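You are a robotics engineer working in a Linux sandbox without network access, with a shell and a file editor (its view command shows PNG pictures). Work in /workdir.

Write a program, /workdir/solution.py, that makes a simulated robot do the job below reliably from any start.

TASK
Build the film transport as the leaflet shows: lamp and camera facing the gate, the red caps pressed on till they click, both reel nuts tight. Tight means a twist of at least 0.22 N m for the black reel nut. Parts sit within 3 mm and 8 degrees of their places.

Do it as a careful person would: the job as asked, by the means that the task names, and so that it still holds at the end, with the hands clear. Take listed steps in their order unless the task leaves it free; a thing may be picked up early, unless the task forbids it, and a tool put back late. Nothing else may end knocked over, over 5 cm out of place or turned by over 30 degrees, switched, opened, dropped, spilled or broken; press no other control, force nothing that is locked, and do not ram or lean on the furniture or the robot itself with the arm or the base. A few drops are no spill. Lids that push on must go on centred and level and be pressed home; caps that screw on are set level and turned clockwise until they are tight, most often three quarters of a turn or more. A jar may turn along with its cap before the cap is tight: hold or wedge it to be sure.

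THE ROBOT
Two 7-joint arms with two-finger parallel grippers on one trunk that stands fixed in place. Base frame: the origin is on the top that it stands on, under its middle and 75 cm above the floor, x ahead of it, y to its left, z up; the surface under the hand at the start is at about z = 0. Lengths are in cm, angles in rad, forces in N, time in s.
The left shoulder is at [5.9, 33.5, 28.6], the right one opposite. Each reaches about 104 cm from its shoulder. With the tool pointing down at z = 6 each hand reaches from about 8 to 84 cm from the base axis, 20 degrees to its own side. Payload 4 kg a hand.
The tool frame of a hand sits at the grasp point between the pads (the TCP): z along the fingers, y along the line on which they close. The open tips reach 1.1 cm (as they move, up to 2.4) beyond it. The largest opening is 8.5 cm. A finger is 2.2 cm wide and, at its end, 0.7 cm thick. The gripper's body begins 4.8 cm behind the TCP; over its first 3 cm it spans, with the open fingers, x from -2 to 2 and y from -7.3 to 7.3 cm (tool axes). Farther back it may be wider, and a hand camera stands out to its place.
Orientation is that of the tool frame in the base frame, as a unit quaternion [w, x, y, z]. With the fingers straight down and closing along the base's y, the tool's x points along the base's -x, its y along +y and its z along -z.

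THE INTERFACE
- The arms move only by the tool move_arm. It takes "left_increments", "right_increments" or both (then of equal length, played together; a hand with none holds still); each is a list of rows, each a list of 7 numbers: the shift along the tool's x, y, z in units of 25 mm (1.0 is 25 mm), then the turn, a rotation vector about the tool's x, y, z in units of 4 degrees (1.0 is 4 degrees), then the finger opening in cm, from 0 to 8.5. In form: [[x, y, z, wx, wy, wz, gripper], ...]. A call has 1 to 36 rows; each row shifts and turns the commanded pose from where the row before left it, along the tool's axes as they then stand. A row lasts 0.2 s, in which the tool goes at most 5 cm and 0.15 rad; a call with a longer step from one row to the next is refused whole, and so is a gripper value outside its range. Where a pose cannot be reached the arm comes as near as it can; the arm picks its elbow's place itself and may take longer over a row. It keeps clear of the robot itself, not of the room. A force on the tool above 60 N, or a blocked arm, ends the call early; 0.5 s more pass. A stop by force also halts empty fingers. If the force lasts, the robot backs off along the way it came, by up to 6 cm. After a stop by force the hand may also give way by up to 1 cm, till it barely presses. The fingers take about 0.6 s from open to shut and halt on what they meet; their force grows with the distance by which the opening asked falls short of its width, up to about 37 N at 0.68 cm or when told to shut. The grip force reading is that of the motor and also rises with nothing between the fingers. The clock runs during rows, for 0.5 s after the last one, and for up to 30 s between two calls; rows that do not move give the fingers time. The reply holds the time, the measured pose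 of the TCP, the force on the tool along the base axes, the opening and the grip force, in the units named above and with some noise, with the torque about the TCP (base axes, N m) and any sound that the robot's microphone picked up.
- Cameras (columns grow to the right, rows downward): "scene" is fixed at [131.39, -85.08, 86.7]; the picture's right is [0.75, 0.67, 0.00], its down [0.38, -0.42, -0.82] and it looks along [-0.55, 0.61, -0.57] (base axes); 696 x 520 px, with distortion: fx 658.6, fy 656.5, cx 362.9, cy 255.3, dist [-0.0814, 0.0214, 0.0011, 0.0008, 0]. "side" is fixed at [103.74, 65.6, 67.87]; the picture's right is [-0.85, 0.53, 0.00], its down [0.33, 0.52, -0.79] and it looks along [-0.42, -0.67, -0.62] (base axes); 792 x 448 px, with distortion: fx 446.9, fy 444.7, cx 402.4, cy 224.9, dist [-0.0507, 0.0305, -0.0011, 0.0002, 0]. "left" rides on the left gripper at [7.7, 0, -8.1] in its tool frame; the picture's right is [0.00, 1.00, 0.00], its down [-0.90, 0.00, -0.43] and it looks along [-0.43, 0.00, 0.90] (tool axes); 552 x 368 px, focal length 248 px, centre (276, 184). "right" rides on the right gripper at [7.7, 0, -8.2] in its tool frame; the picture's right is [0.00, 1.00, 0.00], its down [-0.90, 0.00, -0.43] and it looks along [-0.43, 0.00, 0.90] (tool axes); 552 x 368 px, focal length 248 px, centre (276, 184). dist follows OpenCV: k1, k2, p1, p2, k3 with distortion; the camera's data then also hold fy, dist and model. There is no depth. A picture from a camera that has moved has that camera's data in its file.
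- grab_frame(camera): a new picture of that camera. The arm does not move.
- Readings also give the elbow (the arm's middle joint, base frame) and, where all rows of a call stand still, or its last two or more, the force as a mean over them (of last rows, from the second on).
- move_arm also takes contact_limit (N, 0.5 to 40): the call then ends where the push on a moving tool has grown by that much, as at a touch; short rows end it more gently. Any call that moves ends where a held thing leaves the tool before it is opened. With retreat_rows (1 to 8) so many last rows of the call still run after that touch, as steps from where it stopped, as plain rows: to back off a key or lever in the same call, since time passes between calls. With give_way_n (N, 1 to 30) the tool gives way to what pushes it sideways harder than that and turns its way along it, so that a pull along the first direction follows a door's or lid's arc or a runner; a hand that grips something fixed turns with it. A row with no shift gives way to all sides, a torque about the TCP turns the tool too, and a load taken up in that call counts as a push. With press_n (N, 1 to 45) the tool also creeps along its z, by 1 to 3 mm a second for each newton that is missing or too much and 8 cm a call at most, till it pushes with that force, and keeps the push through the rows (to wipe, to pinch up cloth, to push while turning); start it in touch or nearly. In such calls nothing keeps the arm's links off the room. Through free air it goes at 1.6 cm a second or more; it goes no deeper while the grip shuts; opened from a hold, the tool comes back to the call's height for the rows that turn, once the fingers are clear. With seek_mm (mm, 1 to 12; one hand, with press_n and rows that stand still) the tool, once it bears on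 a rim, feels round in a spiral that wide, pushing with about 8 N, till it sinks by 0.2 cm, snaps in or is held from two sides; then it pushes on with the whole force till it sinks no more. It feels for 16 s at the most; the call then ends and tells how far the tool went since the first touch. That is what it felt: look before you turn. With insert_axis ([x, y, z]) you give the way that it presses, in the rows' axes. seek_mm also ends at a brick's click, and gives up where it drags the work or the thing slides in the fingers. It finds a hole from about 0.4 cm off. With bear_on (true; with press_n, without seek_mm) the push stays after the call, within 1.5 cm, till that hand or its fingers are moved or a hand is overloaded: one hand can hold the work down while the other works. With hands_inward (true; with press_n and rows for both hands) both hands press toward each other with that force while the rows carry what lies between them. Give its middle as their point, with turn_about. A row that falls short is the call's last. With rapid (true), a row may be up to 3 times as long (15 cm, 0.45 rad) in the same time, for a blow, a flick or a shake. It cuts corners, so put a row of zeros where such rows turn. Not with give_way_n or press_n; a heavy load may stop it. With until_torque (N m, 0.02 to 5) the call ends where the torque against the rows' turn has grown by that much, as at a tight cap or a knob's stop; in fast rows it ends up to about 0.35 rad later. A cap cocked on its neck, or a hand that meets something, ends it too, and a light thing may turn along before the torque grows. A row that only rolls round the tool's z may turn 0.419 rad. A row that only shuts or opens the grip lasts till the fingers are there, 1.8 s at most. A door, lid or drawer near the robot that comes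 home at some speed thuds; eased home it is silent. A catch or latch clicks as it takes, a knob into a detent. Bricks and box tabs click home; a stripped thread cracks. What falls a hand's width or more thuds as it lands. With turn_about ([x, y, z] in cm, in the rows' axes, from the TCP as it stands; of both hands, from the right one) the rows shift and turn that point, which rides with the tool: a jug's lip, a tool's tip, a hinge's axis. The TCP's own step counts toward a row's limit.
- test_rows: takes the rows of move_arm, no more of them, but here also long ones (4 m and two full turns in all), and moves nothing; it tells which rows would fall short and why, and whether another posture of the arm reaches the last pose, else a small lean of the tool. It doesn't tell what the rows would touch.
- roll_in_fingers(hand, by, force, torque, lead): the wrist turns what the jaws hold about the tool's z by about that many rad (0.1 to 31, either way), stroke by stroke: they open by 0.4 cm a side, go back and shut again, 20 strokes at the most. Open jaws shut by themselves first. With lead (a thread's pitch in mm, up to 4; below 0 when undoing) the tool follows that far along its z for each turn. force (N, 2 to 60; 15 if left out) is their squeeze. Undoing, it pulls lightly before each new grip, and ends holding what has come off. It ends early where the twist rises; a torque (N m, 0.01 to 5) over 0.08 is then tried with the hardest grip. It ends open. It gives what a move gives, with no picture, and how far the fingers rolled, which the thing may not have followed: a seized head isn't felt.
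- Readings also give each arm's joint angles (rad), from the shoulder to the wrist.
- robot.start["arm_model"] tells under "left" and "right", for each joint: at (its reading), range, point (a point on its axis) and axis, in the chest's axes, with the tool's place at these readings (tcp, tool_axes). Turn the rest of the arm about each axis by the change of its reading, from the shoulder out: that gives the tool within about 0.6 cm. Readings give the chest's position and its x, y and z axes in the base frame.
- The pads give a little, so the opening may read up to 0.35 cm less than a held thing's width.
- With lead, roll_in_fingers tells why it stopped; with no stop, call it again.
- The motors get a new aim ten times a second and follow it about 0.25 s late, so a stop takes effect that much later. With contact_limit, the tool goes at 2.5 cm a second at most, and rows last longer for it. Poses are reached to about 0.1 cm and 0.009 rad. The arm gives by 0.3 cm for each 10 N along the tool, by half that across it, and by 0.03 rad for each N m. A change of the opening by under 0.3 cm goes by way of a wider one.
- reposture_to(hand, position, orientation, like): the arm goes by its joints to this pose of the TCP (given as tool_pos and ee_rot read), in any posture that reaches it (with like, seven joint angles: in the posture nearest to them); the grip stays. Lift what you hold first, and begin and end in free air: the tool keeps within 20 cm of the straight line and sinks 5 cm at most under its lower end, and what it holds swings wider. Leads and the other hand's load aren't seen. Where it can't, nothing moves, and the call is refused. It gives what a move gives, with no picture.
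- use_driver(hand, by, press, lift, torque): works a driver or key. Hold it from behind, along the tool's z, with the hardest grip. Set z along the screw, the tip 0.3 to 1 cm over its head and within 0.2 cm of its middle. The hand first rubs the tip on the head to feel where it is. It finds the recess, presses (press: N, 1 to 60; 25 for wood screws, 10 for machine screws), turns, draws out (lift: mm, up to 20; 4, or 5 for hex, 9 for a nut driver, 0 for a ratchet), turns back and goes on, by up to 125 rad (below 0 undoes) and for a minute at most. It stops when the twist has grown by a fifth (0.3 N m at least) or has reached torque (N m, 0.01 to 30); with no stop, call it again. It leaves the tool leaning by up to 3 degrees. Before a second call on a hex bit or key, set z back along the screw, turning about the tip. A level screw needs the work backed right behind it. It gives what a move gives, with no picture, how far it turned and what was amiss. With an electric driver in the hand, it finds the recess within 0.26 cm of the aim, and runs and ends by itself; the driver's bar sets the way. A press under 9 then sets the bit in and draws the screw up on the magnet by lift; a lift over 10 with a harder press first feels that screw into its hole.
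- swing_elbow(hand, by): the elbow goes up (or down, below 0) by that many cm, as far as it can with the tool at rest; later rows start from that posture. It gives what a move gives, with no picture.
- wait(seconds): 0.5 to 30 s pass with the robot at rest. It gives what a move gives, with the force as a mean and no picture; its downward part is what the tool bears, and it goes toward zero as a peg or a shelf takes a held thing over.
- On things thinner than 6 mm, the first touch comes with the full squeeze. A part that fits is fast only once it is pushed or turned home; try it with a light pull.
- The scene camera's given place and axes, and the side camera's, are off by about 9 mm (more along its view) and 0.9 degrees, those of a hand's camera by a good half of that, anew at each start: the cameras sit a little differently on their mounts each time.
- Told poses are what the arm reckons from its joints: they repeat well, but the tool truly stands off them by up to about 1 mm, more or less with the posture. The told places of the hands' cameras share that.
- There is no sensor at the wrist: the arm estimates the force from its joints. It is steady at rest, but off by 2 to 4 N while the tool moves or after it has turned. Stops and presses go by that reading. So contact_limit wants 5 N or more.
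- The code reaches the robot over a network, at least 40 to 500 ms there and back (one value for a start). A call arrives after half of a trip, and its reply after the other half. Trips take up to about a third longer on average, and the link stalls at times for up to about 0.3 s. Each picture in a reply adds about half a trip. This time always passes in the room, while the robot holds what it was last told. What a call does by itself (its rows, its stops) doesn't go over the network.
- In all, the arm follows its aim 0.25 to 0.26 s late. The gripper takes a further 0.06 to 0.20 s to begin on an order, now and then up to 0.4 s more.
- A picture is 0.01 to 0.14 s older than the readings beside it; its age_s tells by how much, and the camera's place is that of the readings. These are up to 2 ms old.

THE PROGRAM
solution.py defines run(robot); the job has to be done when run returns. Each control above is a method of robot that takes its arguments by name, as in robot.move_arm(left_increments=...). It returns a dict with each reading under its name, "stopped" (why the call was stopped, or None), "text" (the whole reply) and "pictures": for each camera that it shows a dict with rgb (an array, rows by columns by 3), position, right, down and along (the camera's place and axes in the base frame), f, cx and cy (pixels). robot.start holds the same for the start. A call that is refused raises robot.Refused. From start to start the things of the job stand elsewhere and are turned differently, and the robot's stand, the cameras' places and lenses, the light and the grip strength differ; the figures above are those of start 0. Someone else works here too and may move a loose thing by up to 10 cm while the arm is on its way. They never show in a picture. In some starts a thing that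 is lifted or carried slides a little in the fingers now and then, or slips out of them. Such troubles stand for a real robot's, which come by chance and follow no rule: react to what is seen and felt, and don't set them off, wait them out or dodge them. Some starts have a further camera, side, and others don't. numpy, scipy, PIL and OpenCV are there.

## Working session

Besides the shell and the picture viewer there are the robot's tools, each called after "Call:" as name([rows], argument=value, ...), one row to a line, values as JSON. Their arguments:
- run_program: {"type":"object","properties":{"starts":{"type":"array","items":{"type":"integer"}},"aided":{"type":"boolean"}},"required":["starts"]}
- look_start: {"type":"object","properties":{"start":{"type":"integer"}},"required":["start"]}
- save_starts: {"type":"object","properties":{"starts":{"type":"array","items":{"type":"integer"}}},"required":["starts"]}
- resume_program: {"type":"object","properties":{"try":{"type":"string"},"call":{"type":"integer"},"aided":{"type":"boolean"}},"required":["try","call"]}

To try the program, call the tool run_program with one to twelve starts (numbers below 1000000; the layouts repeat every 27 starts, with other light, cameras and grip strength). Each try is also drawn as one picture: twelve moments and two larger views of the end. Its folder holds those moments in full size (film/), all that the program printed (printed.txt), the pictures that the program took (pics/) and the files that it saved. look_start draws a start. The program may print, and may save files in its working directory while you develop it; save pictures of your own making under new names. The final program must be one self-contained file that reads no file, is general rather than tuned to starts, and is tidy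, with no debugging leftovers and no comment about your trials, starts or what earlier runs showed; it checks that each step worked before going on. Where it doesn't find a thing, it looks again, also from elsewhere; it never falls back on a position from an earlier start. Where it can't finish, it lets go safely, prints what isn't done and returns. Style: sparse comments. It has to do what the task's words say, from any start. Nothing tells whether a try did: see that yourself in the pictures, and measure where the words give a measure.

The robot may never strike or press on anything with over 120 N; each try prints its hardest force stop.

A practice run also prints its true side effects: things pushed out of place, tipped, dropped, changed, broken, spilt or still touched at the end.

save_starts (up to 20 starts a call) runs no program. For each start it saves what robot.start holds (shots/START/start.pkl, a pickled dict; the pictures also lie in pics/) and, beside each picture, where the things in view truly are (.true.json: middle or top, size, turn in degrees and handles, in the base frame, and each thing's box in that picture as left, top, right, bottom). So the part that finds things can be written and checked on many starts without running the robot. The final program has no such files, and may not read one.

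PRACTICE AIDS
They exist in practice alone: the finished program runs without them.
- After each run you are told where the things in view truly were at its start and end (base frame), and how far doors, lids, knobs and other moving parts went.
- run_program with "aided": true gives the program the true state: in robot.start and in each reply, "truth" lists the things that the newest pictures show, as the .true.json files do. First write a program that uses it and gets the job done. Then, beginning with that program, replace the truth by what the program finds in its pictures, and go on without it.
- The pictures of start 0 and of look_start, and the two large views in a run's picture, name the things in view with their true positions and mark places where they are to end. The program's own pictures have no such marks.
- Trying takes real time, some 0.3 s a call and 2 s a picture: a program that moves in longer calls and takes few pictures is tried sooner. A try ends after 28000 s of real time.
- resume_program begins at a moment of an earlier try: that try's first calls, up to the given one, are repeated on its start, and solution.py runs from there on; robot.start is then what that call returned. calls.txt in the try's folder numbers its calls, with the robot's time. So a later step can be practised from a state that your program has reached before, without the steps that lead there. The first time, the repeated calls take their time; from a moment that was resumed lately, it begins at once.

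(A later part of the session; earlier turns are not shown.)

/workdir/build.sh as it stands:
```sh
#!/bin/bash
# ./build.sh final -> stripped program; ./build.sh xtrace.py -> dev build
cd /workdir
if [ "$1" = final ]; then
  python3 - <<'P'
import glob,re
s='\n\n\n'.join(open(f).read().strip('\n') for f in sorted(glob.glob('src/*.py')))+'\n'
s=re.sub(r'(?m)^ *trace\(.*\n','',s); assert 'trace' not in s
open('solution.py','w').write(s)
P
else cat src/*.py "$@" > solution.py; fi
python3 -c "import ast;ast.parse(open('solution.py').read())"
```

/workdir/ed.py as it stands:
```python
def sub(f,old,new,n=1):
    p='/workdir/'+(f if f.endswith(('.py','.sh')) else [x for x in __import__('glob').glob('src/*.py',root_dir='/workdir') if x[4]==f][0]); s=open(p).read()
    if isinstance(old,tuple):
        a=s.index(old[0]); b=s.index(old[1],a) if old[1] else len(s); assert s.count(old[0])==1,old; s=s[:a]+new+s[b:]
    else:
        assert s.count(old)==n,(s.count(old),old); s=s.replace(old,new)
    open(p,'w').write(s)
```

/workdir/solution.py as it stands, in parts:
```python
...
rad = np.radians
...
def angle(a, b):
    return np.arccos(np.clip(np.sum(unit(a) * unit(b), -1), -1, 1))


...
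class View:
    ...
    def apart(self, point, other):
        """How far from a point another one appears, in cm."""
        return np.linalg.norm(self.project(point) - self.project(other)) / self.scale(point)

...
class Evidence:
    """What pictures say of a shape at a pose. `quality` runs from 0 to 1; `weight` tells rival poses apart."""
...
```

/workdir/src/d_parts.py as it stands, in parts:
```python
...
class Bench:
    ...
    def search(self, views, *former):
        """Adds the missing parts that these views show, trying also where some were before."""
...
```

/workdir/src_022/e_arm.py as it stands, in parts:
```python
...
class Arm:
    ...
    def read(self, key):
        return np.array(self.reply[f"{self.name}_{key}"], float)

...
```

View /workdir/v/a.png

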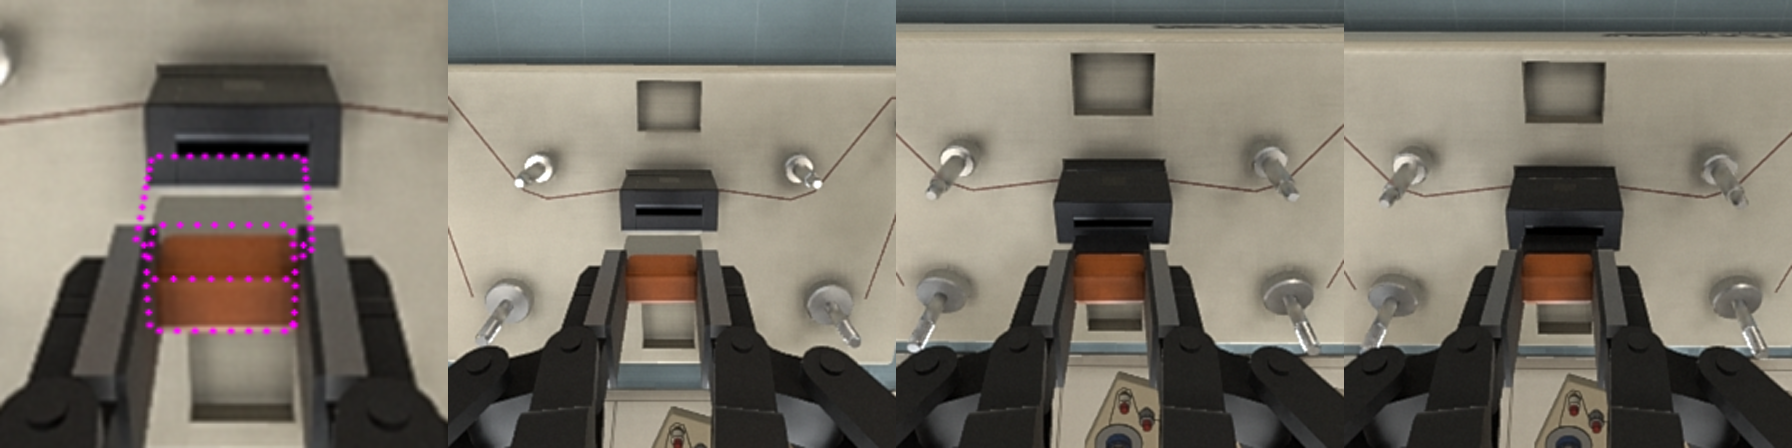

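```bash
cd /workdir && cat xtrace.py && python3 - <<'E'
import glob,re,collections
n=collections.Counter()
for f in sorted(glob.glob('runs/0[12]*_start*/out.txt')):
    if int(f[5:8])<15: continue
    L=open(f).read().split('\n'); kind=None
    for i,l in enumerate(L):
        m=re.search(r'pick \w+ (.*?) \[',l)
        if m: kind=m.group(1)
        m=re.search(r'in hand \[(.*?)\]',l)
        if m:
            q=[float(x) for x in m.group(1).split()]; n[kind]+=1
            if max(q[1:])>q[0]-0.03 and max(q)>.2:
                nxt=[x.split('] ',1)[1][:34] for x in L[i+1:i+7] if re.search('lowered|felt|SETB|pressed',x)]
                print(f[5:18],l.split(']')[0].split('|')[-1],kind[:14],q[0],max(q[1:]),re.findall(r'\(\[(.*?)\]\)',l)[-1].replace(' ',''),nxt[:2])
print(n)
E
```

```text
import os, pickle, time, re
np.set_printoptions(precision=2, suppress=True, linewidth=250, legacy="1.25") if np.__version__ >= "2" else np.set_printoptions(precision=2, suppress=True, linewidth=250)
_LOG, _ALL, _T0, _S = open("out.txt", "w"), open("all.txt", "w"), time.time(), {"t": 0, "n": 0, "truth": None, "pic": 0}
os.makedirs("dbg", exist_ok=True)
FAST, EXTRA = False, False
def _fast(job, nut, gripping):
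    arm = job.arm; stroke = 5.2
    while nut.position[2] - nut.place.pose[2, 3] + THREAD_LENGTH > 0.2:
        arm.go(gripping(wrap(lean_and_yaw(arm.aim[:3, :3])[1] - arm.bearing(nut.pose))))
        arm.play(arm.line(arm.aim, gripping(stroke / 2), arc=0.4)); arm.grip(0)
        arm.play(arm.line(arm.aim, gripping(-stroke / 2), arc=0.4)); arm.grip(5.1)
        nut.pose = shifted(nut.pose, -stroke / (2 * np.pi) * THREAD_PITCH * Z)
    arm.play(arm.line(arm.aim, gripping(0), arc=0.4))
def _near(kind, T):
    c = moved(T, Y * {CAMERA: 1.75, LAMP: .3}.get(kind, 0))
    d = [(np.linalg.norm(c - t["centre"]), c - t["centre"], t["tilt"], t["yaw"]) for t in _S["truth"] or [] if t["name"] == _NAMES.get(kind.name)]
    return min(d, key=lambda x: x[0])[1:] if d else ()
_NAMES = {"film gate": "film gate", "pressure plate": "pressure plate", "camera": "scanner camera", "lamp house": "lamp house", "brass spacer": "brass spacer", "white roller": "white guide roller", "green roller": "green cleaning roller", "sprocket": "film sprocket", "reel platter": "reel platter", "blue core": "blue film core", "yellow core": "yellow film core", "reel nut": "black reel nut"}
def _picture(self):
    r = self.robot.grab_frame(camera=self.name); _S["truth"] = r.get("truth"); _S["pic"] += 1
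    _S.setdefault("widths", []).append((self.name, self.width, {k: v for k, v in r["pictures"][self.name].items() if k != "rgb"}, r.get("truth"))); pickle.dump(_S["widths"], open("widths.pkl", "wb"))
    return r["pictures"][self.name]
Arm.picture = _picture
def trace(level, *a, arm=None, arguments=None, view=None, shape=None, T=None, guess=None, check=None, camera=None, deck=None, **k):
    if arm:
        _S["t"] = arm.reply["time_s"]
        extra = [l for l in arm.reply["text"].split("\n") if not l.startswith(("left_", "right_", "time_s", "chest", "left joints", "right joints"))]
        a += (arm.name[0], {k: len(v) if "incr" in k else v for k, v in arguments.items() if k not in ("insert_axis", "like", "orientation")}, arm.tool[:3, 3], "F", arm.read("force"), "w", arm.width, "J", arm.read("joint angles").round(1), " ".join(extra)[:260])
    if check: a += ("err", *_near(check.kind, check.pose)[:2], round(np.degrees(check.tilt)))
    if "held" in k: a += ("err", *_near(k["held"][0].kind, k["held"][1])[:2], round(np.degrees(angle(k["held"][1][:3, 2], Z))))
    if "fast" in k and FAST: _fast(*k["fast"])
    if "extra" in k:
        if not EXTRA: return
        k["extra"][0].call("roll_in_fingers", hand=k["extra"][0].name, by=2, force=30, torque=0.6, lead=1.25); a += (k["extra"][0].reply["text"][k["extra"][0].reply["text"].find("fingers rolled"):].replace("\n", "; "),)
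    if "nut" in k and _S["truth"]: k["nut"][0].picture(); a += _near(NUT, k["nut"][1].pose)
    if "bench" in k:
        b, p, pl = k["bench"]; pickle.dump((b.deck, [(q.kind.name, q.pose, q.place and PLACES.index(q.place)) for q in b.parts], b.parts.index(p), PLACES.index(pl)), open(f"dbg/bench{_S['pic']:03d}.pkl", "wb"))
    if camera: pickle.dump((camera.camera.mount, camera.camera.correction, camera.camera.gains, deck), open(f"cam_{camera.name}.pkl", "wb"))
    if view:
        n = 200; uv = view.project(T[:3, 3]); s = n / 3.2 / shape.size / view.scale(T[:3, 3]); M = np.array([[s, 0, n / 2 - s * uv[0]], [0, s, n / 2 - s * uv[1]]])
        im = cv2.warpAffine(view.rgb[..., ::-1], M, (n, n), flags=cv2.INTER_CUBIC); p, vis = shape.outline(moved(inverse(T), view.eye))
        for q in view.project(moved(T, p[vis])) * s + M[:, 2]: cv2.circle(im, (int(q[0] * 16), int(q[1] * 16)), 13, (255, 0, 255), -1, cv2.LINE_AA, 4)
        cv2.imwrite(f"dbg/{_S['pic']:03d}_{a[0][:2]}.png", im)
        pickle.dump((_S["pic"], [k.name for k in KINDS if k.shape is shape][0], T, guess), open(f"dbg/{_S['pic']:03d}_{a[0][:2]}.pkl", "wb"))
    line = re.sub(r" +", " ", f"[{_S['t']:.0f}|{(time.time() - _T0) / 60:.0f}m|p{_S['pic']}] " + " ".join(map(str, a))).replace("array", "")
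    print(line, file=_ALL, flush=True)
    if level < 2: print(line, file=_LOG, flush=True)
_START = int(re.search(r"start(\d+)", os.getcwd())[1]) if "start" in os.getcwd() else -1
_bear = Job.get_bearings
def _get_bearings(self):
    _bear(self); b = self.bench
    if HIDE and _START % 6 == 0:
        for k in (SPROCKET, CAP): b.parts.remove(b.loose(k)[0])
    if HIDE and _START % 6 == 1:
        p = b.loose(WHITE_ROLLER)[0]; b.parts.remove(p); b.suspects[p] = 0.3
Job.get_bearings = _get_bearings
HIDE = False
015_start216/ p57 white roller 0.56 0.54 -0.28,0.02,0.04,0.01,-8.13,0.05 ['lowered 0.11 [ 0.06 -0.16] [-0.03 ']
015_start216/ p66 sprocket 0.49 0.55 -0.38,-0.01,0.04,-0.,-11.45,-0.02 ['lowered 2.73 [-0.01 -0.01] [0.01 0', 'felt [-0.22 -0.01 -0.16]']
015_start217/ p63 white roller 0.61 0.6 0.11,-0.03,-0.21,-0.,-9.81,-0.05 ['lowered 2.07 [-0.03 0.16] [0. 0.11', 'felt [ 0.05 0.26 -0.03]']
015_start217/ p752 sprocket 0.28 0.44 0.02,-0.,-0.14,0.,-0.38,0. ['lowered 2.26 [-0. 0.02] [0.02 0. ]', 'felt [0.01 0.09 0.14]']
015_start219/ p43 lamp house 0.74 0.76 0.22,0.01,0.04,0.01,3.93,-0.16 ['lowered 0.86 [ 0.05 -0.01] [0.02 0', 'felt [-0.37 -0.16 0.03]']
015_start219/ p85 red cap 0.4 0.43 -0.14,0.,-0.06,-0.,-0.94,0.02 []
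015_start221/ p29 pressure plate 0.29 0.37 0.27,-0.02,0.12,0.01,-0.34,0.02 ['lowered 2.85 [ 0.1 -0.05] [0. 0.]', 'felt [0.38 0.07 0.21]']
015_start221/ p80 red cap 0.29 0.44 0.16,-0.01,0.19,0.,-4.14,-0. ['lowered 0.04 [0.09 0.09] [0.11 0.0', 'pressed [ 0.12 0.07 -0.13] True']
015_start226/ p64 white roller 0.45 0.43 0.08,0.01,0.01,-0.01,11.08,0.03 []
015_start241/ p29 pressure plate 0.35 0.36 -0.15,-0.,-0.02,0.,0.22,0.01 ['lowered 2.47 [-0. -0.04] [0. 0.]', 'felt [ 0.07 0.17 -0.13]']
015_start241/ p51 brass spacer 0.32 0.47 -0.31,-0.02,-0.05,-0.,3.36,0. ['lowered 2.02 [-0.16 0.12] [0. 0.05', 'felt [-0.17 0.18 -0.02]']
015_start241/ p65 white roller 0.28 0.31 -0.27,-0.02,-0.1,-0.01,-1.88,-0.01 ['lowered 2.13 [-0.03 0.09] [-0.07 0', 'felt [-0.15 0.12 0.05]']
015_start241/ p85 red cap 0.38 0.39 -0.26,-0.01,-0.02,-0.,-2.31,-0.01 ['lowered 0.08 [-0.11 0.1 ] [-0.15 0', 'pressed [-0.16 0.15 -0.06] True']
016_start252/ p80 pressure plate 0.25 0.23 -0.24,0.,0.17,-0.01,-19.23,0.02 []
016_start253/ p81 red cap 0.27 0.43 0.12,0.,0.26,-0.,-3.89,-0. ['lowered -0.08 [0.08 0.04] [ 0.06 -', 'pressed [ 0. 0.09 -0.22] True']
016_start253/ p97 yellow core 0.57 0.82 0.22,-0.01,0.07,0.01,-0.55,0.02 ['lowered 1.51 [ 0.18 -0.1 ] [ 0.06 ', 'felt [-0.02 -0.08 -0.04]']
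016_start255/ p47 lamp house 0.54 0.58 0.11,-0.02,0.19,-0.01,-2.51,-0.03 ['lowered 0.76 [ 0.14 -0. ] [0. 0.]', 'felt [-0.14 0.02 -0.15]']
016_start259/ p95 red cap 0.24 0.47 0.17,-0.,0.18,-0.,1.47,0.05 []
016_start261/ p51 brass spacer 0.32 0.6 -0.26,0.01,-0.04,0.,-2.37,0. ['lowered 0.02 [-0. -0.07] [-0.08 -0']
016_start261/ p54 brass spacer 0.34 0.61 -0.25,0.01,-0.01,0.,-1.06,0.01 ['lowered 3.64 [ 0.07 -0.14] [-0.04 ', 'felt [-0.12 0.27 -0.11]']
016_start261/ p65 white roller 0.13 0.54 -0.36,0.03,-0.04,0.,-0.53,0. ['lowered 2.06 [-0.04 -0.06] [-0.08 ', 'felt [-0.22 0.02 -0.01]']
016_start261/ p104 yellow core 0.3 0.75 -0.3,0.05,-0.06,-0.01,-1.32,-0.01 ['lowered 1.29 [-0.06 -0.06] [-0.09 ', 'felt [-0.31 -0.01 -0.22]']
016_start261/ p107 reel nut 0.13 0.61 -0.37,0.02,0.04,0.,2.15,-0. ['lowered -0.06 [-0.17 -0.03] [-0.1 ']
016_start262/ p47 lamp house 0.44 0.52 -0.01,0.01,0.25,0.01,-4.2,0.01 ['lowered 0.12 [-0.08 -0.06] [-0.01 ']
016_start263/ p69 sprocket 0.37 0.36 -0.09,0.,-0.17,0.01,-8.18,0.03 ['lowered -0.13 [0.05 0.08] [0.02 0.']
017_start270/ p60 brass spacer 0.33 0.7 -0.21,0.01,-0.04,0.,-1.99,0. ['lowered 0.04 [-0.1 -0.02] [-0.08 0']
017_start274/ p29 pressure plate 0.23 0.25 -0.14,-0.,0.01,0.,7.23,0.04 ['lowered -0.06 [0.13 0.01] [0. 0.]']
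017_start280/ p72 green roller 0.22 0.74 -0.34,0.01,-0.,0.,-0.71,0.02 ['lowered 1.97 [-0.12 -0.05] [-0.05 ', 'felt [-0.2 0.07 -0.05]']
017_start280/ p75 red cap 0.31 0.37 -0.33,0.,0.03,-0.,-4.44,-0. ['lowered 0.68 [-0.02 -0.02] [-0.1 0', 'pressed [-0.2 0.02 -0.16] True']
017_start280/ p81 red cap 0.21 0.41 -0.37,0.01,0.,0.,-3.01,0. ['lowered 0.66 [ 0.02 -0.02] [-0.1 0', 'pressed [-0.25 -0.05 -0.14] True']
017_start282/ p29 film gate 0.4 0.41 -0.15,-0.01,0.43,-0.,7.3,0. []
017_start291/ p60 white roller 0.2 0.32 -0.37,-0.03,0.06,-0.,-2.46,-0. ['lowered 1.94 [-0.08 0.15] [-0.04 0', 'felt [-0.2 0.31 -0.14]']
017_start292/ p52 white roller 0.48 0.55 -0.33,0.03,0.12,0.,-8.2,0.03 ['lowered 2.66 [-0.03 -0. ] [-0.03 -', 'felt [-0.38 0.23 1.76]']
017_start293/ p74 red cap 0.21 0.32 -0.33,-0.,0.,-0.,-2.,-0. ['lowered 0.1 [-0.08 -0.02] [-0.05 0', 'pressed [-0.06 -0.02 -0.03] True']
017_start293/ p80 red cap 0.3 0.37 -0.03,0.01,0.21,0.,-6.99,-0. ['lowered 0.07 [0.08 0.04] [0.03 0.0', 'pressed [0.09 0.08 0.07] True']
017_start294/ p46 lamp house 0.29 0.3 -0.06,0.02,-0.15,-0.01,-8.05,0.13 []
017_start294/ p54 brass spacer 0.4 0.72 -0.26,-0.,0.01,-0.,-3.11,-0. ['lowered 2.97 [ 0.08 -0.03] [-0.02 ', 'felt [-0.14 0.01 -0.1 ]']
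017_start294/ p90 red cap 0.25 0.29 -0.33,0.,-0.05,0.,-1.77,0. ['lowered 0.76 [-0. -0.] [-0.05 0. ]', 'pressed [-0.15 0.03 -0.01] True']
017_start296/ p48 camera 0.41 0.7 0.15,-0.02,0.22,-0.,-2.87,-0.45 ['lowered 0.03 [-0.02 0.02] [0. 0.]']
018_start302/ p56 white roller 0.17 0.25 -0.26,-0.02,-0.05,-0.,-4.17,-0.01 ['lowered 2.15 [-0.06 0.05] [-0.01 0', 'felt [-0.03 0.15 0.04]']
018_start305/ p29 film gate 0.19 0.25 -0.12,-0.,0.43,-0.,-4.73,0.04 ['lowered 1.03 [ 0.09 -0.03] [0. 0.]', 'felt [-0.15 0.01 0.08]']
018_start305/ p63 white roller 0.57 0.54 -0.23,-0.,0.18,0.,-7.65,0.01 ['lowered -0.03 [ 0.01 -0.03] [ 0.05']
018_start316/ p61 white roller 0.52 0.53 -0.27,0.02,-0.08,0.,-6.2,0.03 ['lowered 2.8 [ 0.08 -0.06] [ 0. -0.', 'felt [-0.32 0.17 2.03]']
018_start322/ p29 pressure plate 0.2 0.28 -0.11,0.,0.01,-0.,7.56,0.04 ['lowered -0.03 [0.13 0.02] [0. 0.]']
018_start322/ p51 brass spacer 0.28 0.64 -0.27,0.02,-0.04,0.,3.75,-0.01 ['lowered 3.03 [-0.03 -0. ] [0. 0.]', 'felt [-0.2 -0. 0. ]']
018_start322/ p85 red cap 0.28 0.41 -0.3,0.01,-0.01,0.,-0.61,0.01 ['lowered 0.65 [ 0.02 -0.06] [-0.07 ', 'pressed [-0.2 -0.01 -0.11] True']
019_start325/ p75 brass spacer 0.34 0.66 -0.28,-0.,-0.06,-0.,-2.65,-0. ['lowered 3.1 [-0.07 0.04] [-0.09 0.', 'felt [-0.14 0.05 0.06]']
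019_start325/ p87 white roller 0.48 0.45 -0.34,0.01,0.15,0.,-7.16,0.01 ['lowered -0.01 [-0. -0.] [-0.02 0. ']
019_start325/ p101 red cap 0.23 0.36 -0.36,0.,0.01,-0.,-3.23,-0. ['lowered -0.05 [-0.17 0.05] [-0.14 ', 'pressed [-0.26 0.07 -0.05] True']
019_start332/ p73 white roller 0.45 0.5 -0.43,-0.01,0.18,-0.,-7.88,-0. ['lowered 2.58 [0.02 0.03] [0.03 0. ', 'felt [-0.39 0.01 1.78]']
019_start333/ p59 white roller 0.49 0.46 -0.42,-0.02,0.11,-0.01,-7.68,-0.02 ['lowered -0.04 [-0.02 0.07] [0. 0.0']
019_start340/ p88 red cap 0.26 0.45 -0.15,0.01,-0.1,0.,1.22,-0.03 []
022_start351/ p53 white roller 0.61 0.6 -0.29,0.01,0.01,0.01,-7.76,0.07 ['lowered 0.14 [-0.03 -0.03] [-0.02 ']
022_start352/ p66 white roller 0.47 0.45 -0.38,-0.02,0.08,-0.,-8.66,-0.01 ['lowered -0.01 [-0.02 0.04] [0.02 0']
022_start355/ p33 camera 0.28 0.33 -0.23,-0.,0.11,0.01,-17.07,-0.11 ['lowered 2.7 [-0.08 0.02] [0. 0.]', 'felt [-0.23 0.31 2.66]']
022_start357/ p76 red cap 0.37 0.36 -0.24,0.01,-0.02,0.,-2.76,0.01 ['lowered 0.14 [-0. -0.11] [-0.05 -0', 'pressed [-0. -0.11 0.05] True']
022_start359/ p53 lamp house 0.41 0.49 -0.32,0.04,0.05,0.02,-12.11,0.21 []
022_start359/ p73 sprocket 0.38 0.45 -0.59,-0.01,0.06,0.,-14.8,0.03 ['lowered 2.66 [-0.04 0.04] [-0.01 0', 'felt [-0.26 -0.17 -0.33]']
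022_start372/ p59 white roller 0.14 0.36 -0.41,-0.03,0.,-0.01,-1.85,-0.01 ['lowered 2.77 [0.1 0.1] [-0. 0.07]', 'felt [-0.18 0.37 2.01]']
022_start372/ p62 white roller 0.55 0.54 -0.27,-0.,0.1,-0.,-8.33,-0. ['lowered 2.01 [0.06 0.03] [0. 0.]', 'felt [ 0.03 -0.05 -0.08]']
024_start353/ p40 pressure plate 0.41 0.44 0.26,0.01,-0.07,-0.,7.18,-0.01 ['lowered 2.53 [-0.04 0.05] [0. 0.] ', 'lowered -0.04 [0.07 0.03] [0. 0.1]']
025_start379/ p78 sprocket 0.43 0.42 -0.06,-0.,-0.28,0.01,-8.58,0.02 ['lowered 0.06 [0.03 0.05] [0. 0.]']
025_start380/ p41 brass spacer 0.34 0.61 -0.26,0.01,-0.03,0.,-2.94,0. ['lowered -0.01 [-0.08 -0.02] [-0.07']
025_start380/ p47 white roller 0.13 0.57 -0.36,0.,-0.03,0.,-1.27,0. ['lowered 2.09 [-0.08 0. ] [-0.08 -0', 'felt [-0.18 0.1 -0.01]']
025_start382/ p49 white roller 0.54 0.54 -0.31,0.03,0.,0.01,-7.58,0.05 ['lowered -0.07 [-0.07 -0.07] [ 0. -']
025_start385/ p65 green roller 0.53 0.54 -0.43,-0.03,0.26,-0.,-11.28,-0.03 ['lowered 3.09 [-0.01 0.04] [-0.05 0', 'felt [-0.24 0.47 2.27]']
025_start385/ p66 green roller 0.7 0.67 -0.01,-0.03,0.31,-0.,10.68,-0.01 ['lowered 3.08 [-0.04 0.06] [-0.05 0', 'felt [-0.25 0.47 2.22]']
025_start385/ p67 green roller 0.72 0.73 -0.02,-0.01,0.32,-0.,9.2,-0. ['lowered 1.96 [-0.03 -0.01] [-0.05 ', 'felt [-0.12 0.11 -0.06]']
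025_start388/ p55 white roller 0.44 0.51 -0.3,0.04,-0.06,-0.,-5.63,-0.02 ['lowered 2.93 [-0.07 -0.04] [-0.1 -', 'felt [-0.49 0.11 2.1 ]']
025_start388/ p75 red cap 0.25 0.29 -0.3,0.,0.02,0.,-2.04,0. ['lowered 0.04 [-0.16 -0.02] [-0.16 ', 'pressed [-0.19 -0.07 -0.1 ] True']
025_start388/ p96 yellow core 0.32 0.78 -0.27,0.03,-0.01,0.,-0.69,0.01 ['lowered -0.0 [-0.14 -0.05] [-0.17 ']
025_start393/ p61 white roller 0.35 0.33 -0.31,-0.01,0.13,-0.,-9.06,-0. ['lowered 0.01 [0.01 0.02] [0.02 0. ']
025_start393/ p64 sprocket 0.54 0.52 -0.38,-0.02,0.07,0.,-13.41,0.01 ['lowered 0.04 [0.07 0.04] [0.02 0.0']
025_start400/ p57 white roller 0.49 0.5 -0.36,0.03,0.03,0.01,-8.2,0.03 ['lowered 2.62 [ 0.14 -0.06] [ 0. -0', 'felt [-0.17 0.17 1.87]']
025_start403/ p32 pressure plate 0.26 0.29 0.3,-0.,-0.06,-0.,14.11,-0.02 ['lowered 2.55 [ 0.02 -0.02] [0. 0.]', 'lowered 2.53 [0.08 0.05] [0.06 0.0']
025_start403/ p55 lamp house 0.48 0.59 0.09,-0.06,0.17,-0.03,-2.64,-0.1 ['lowered -0.08 [0.05 0.05] [0.03 0.']
Counter({'red cap': 356, 'white roller': 183, 'brass spacer': 169, 'reel platter': 160, 'reel nut': 156, 'pressure plate': 143, 'film gate': 101, 'lamp house': 99, 'camera': 88, 'green roller': 83, 'sprocket': 82, 'blue core': 82, 'yellow core': 80})
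```

```bash
cd /workdir && cat t20.py && python3 t20.py 2>&1 | tail -12 | cut -c1-260
```

```text
from sim import *
V,cams,decks=rviews('019_start345'); v=V[39]; _,_,P,guess=pickle.load(open('runs/019_start345/dbg/039_in.pkl','rb'))
b,p,_=loadb('runs/019_start345/dbg/bench037.pkl'); b.parts.remove(p); ims=[]
for f in('seated','lifted'):
    pic,w=pickle.load(open(f'runs/020_start345/{f}.pkl','rb')); u=View(pic,cams['right'],w)
    j=Job.__new__(Job); j.bench=b; j.load=p; j.held=inverse(v.tool)@P; h0=j.held.copy()
    Job.follow_load.__globals__['trace']=lambda l,*a,**k: print(*a) if a[0]=='in hand' else 0
    try: j.follow_load(u)
    except Setback as s: print(s)
    im,g=crop(u,moved(u.tool,2*Z),30,300); ims.append(im.copy()); T=u.tool@j.held
    pp,vis=p.shape.outline(moved(inverse(T),u.eye)); dots(im,g(moved(T,pp[vis]))); ims.append(im)
cv2.imwrite('v/a.png',np.hstack(ims))
in hand [0.18 0.28 0.14 0.14] [array([-0.056,  0.   , -0.003,  0.001,  0.026, -0.021]), array([ -1.064,   0.   ,  -0.222,   0.007, -30.183,  -0.011])]
in hand [0.21 0.16 0.13 0.2 ] [array([-0.053,  0.003, -0.003, -0.001,  0.032,  0.022]), array([-0.821,  0.   , -0.066,  0.002, -6.995,  0.019])]
```

```bash
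cd /workdir && cat > t25.py <<'E'
# montage of the in-hand verdicts in which a tipped fit won
import glob,re,cv2,numpy as np
ims=[]
for f in sorted(glob.glob('runs/0[12]*_start*/out.txt')):
    if int(f[5:8])<15: continue
    for l in open(f):
        m=re.search(r'in hand \[(.*?)\]',l)
        if m:
            q=[float(x) for x in m.group(1).split()]; d=[float(x) for x in re.findall(r'\(\[(.*?)\]\)',l)[-1].split(',')]
            if max(q[1:])>q[0] and max(q)>.2 and abs(d[4])>5:
                p=int(l.split(']')[0].split('|p')[-1]); im=cv2.imread(f[:-7]+f'dbg/{p:03d}_in.png')
                if im is None: continue
                im=cv2.resize(im,(260,260)); cv2.putText(im,f'{f[14:17]} {d[4]:.0f} +{max(q[1:])-q[0]:.2f}',(4,16),0,.55,(0,255,255),2); ims.append(im)
ims+=[ims[0]*0]*(-len(ims)%6); cv2.imwrite('v/a.png',np.vstack([np.hstack(ims[i:i+6]) for i in range(0,len(ims),6)])); print(len(ims))
E
python3 t25.py
```

```text
18
```

View /workdir/v/a.png

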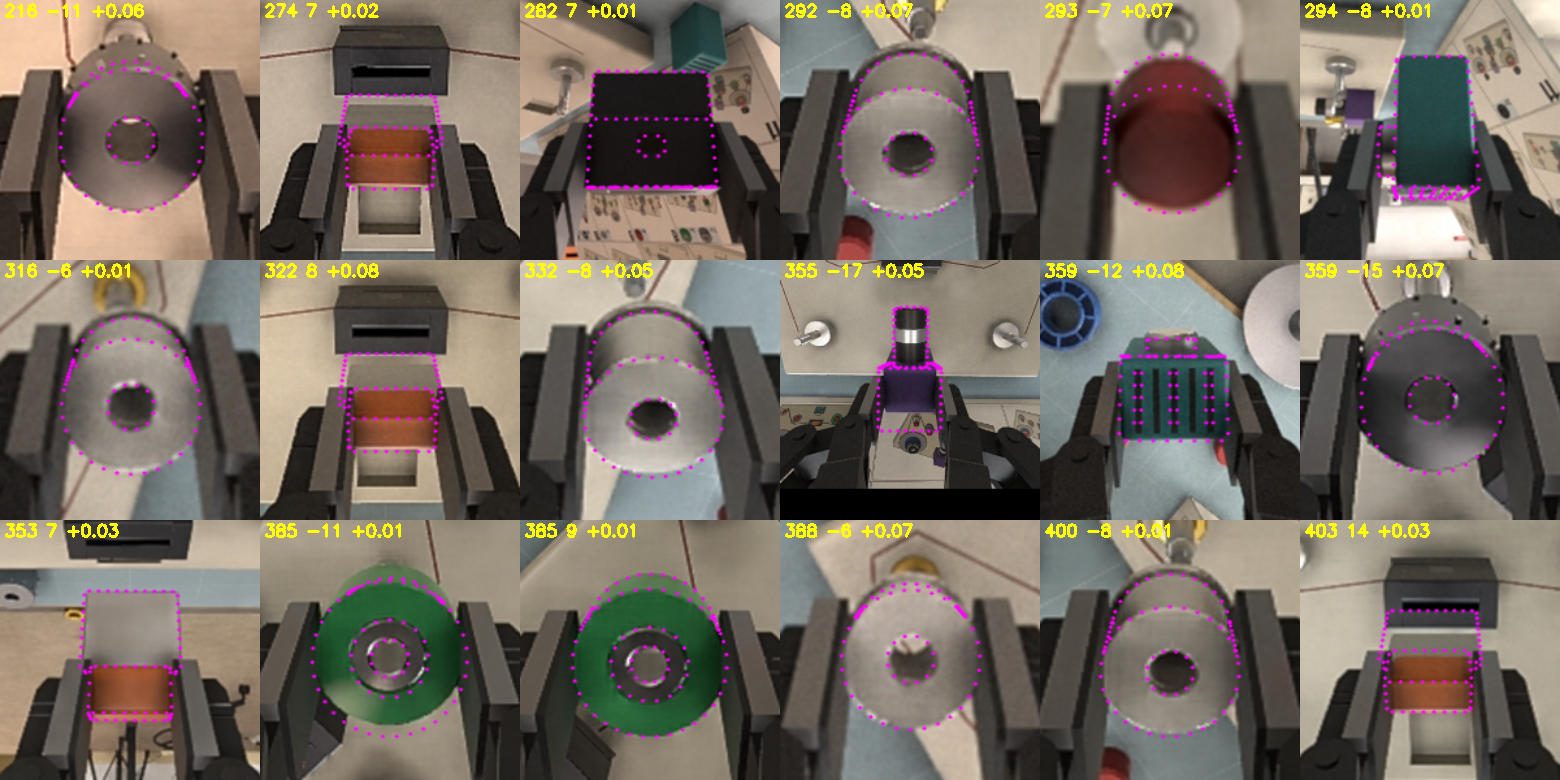

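```bash
cd /workdir && rm -rf src_025 && cp -r src src_025 && python3 - <<'E'
from ed import sub
sub('g','''            slid = view.apart(T[:3, 3], fits[0][:3, 3]) > 0.15 or angle(T[:3, 2], fits[0][:3, 2]) > rad(7)
            fits.append(T)
            qualities.append(Evidence([view], shape, T).quality - (0.1 if slid else 1))
''','''            slide, tip = view.apart(T[:3, 3], fits[0][:3, 3]), angle(T[:3, 2], fits[0][:3, 2])
            doubt = 0.2 if tip > rad(5) else 0.1 if slide > 0.15 else 1
            fits.append(T)
            qualities.append(Evidence([view], shape, T).quality - doubt)
''')
E
python3 t20.py | cut -c1-80; ./build.sh xtrace.py && python3 -c "import ast;ast.parse(open('solution.py').read())"
```

```text
in hand [0.18 0.18 0.14 0.14] [array([-0.056,  0.   , -0.003,  0.001,  0.026, -0
in hand [0.21 0.16 0.03 0.1 ] [array([-0.053,  0.003, -0.003, -0.001,  0.032,  0
```

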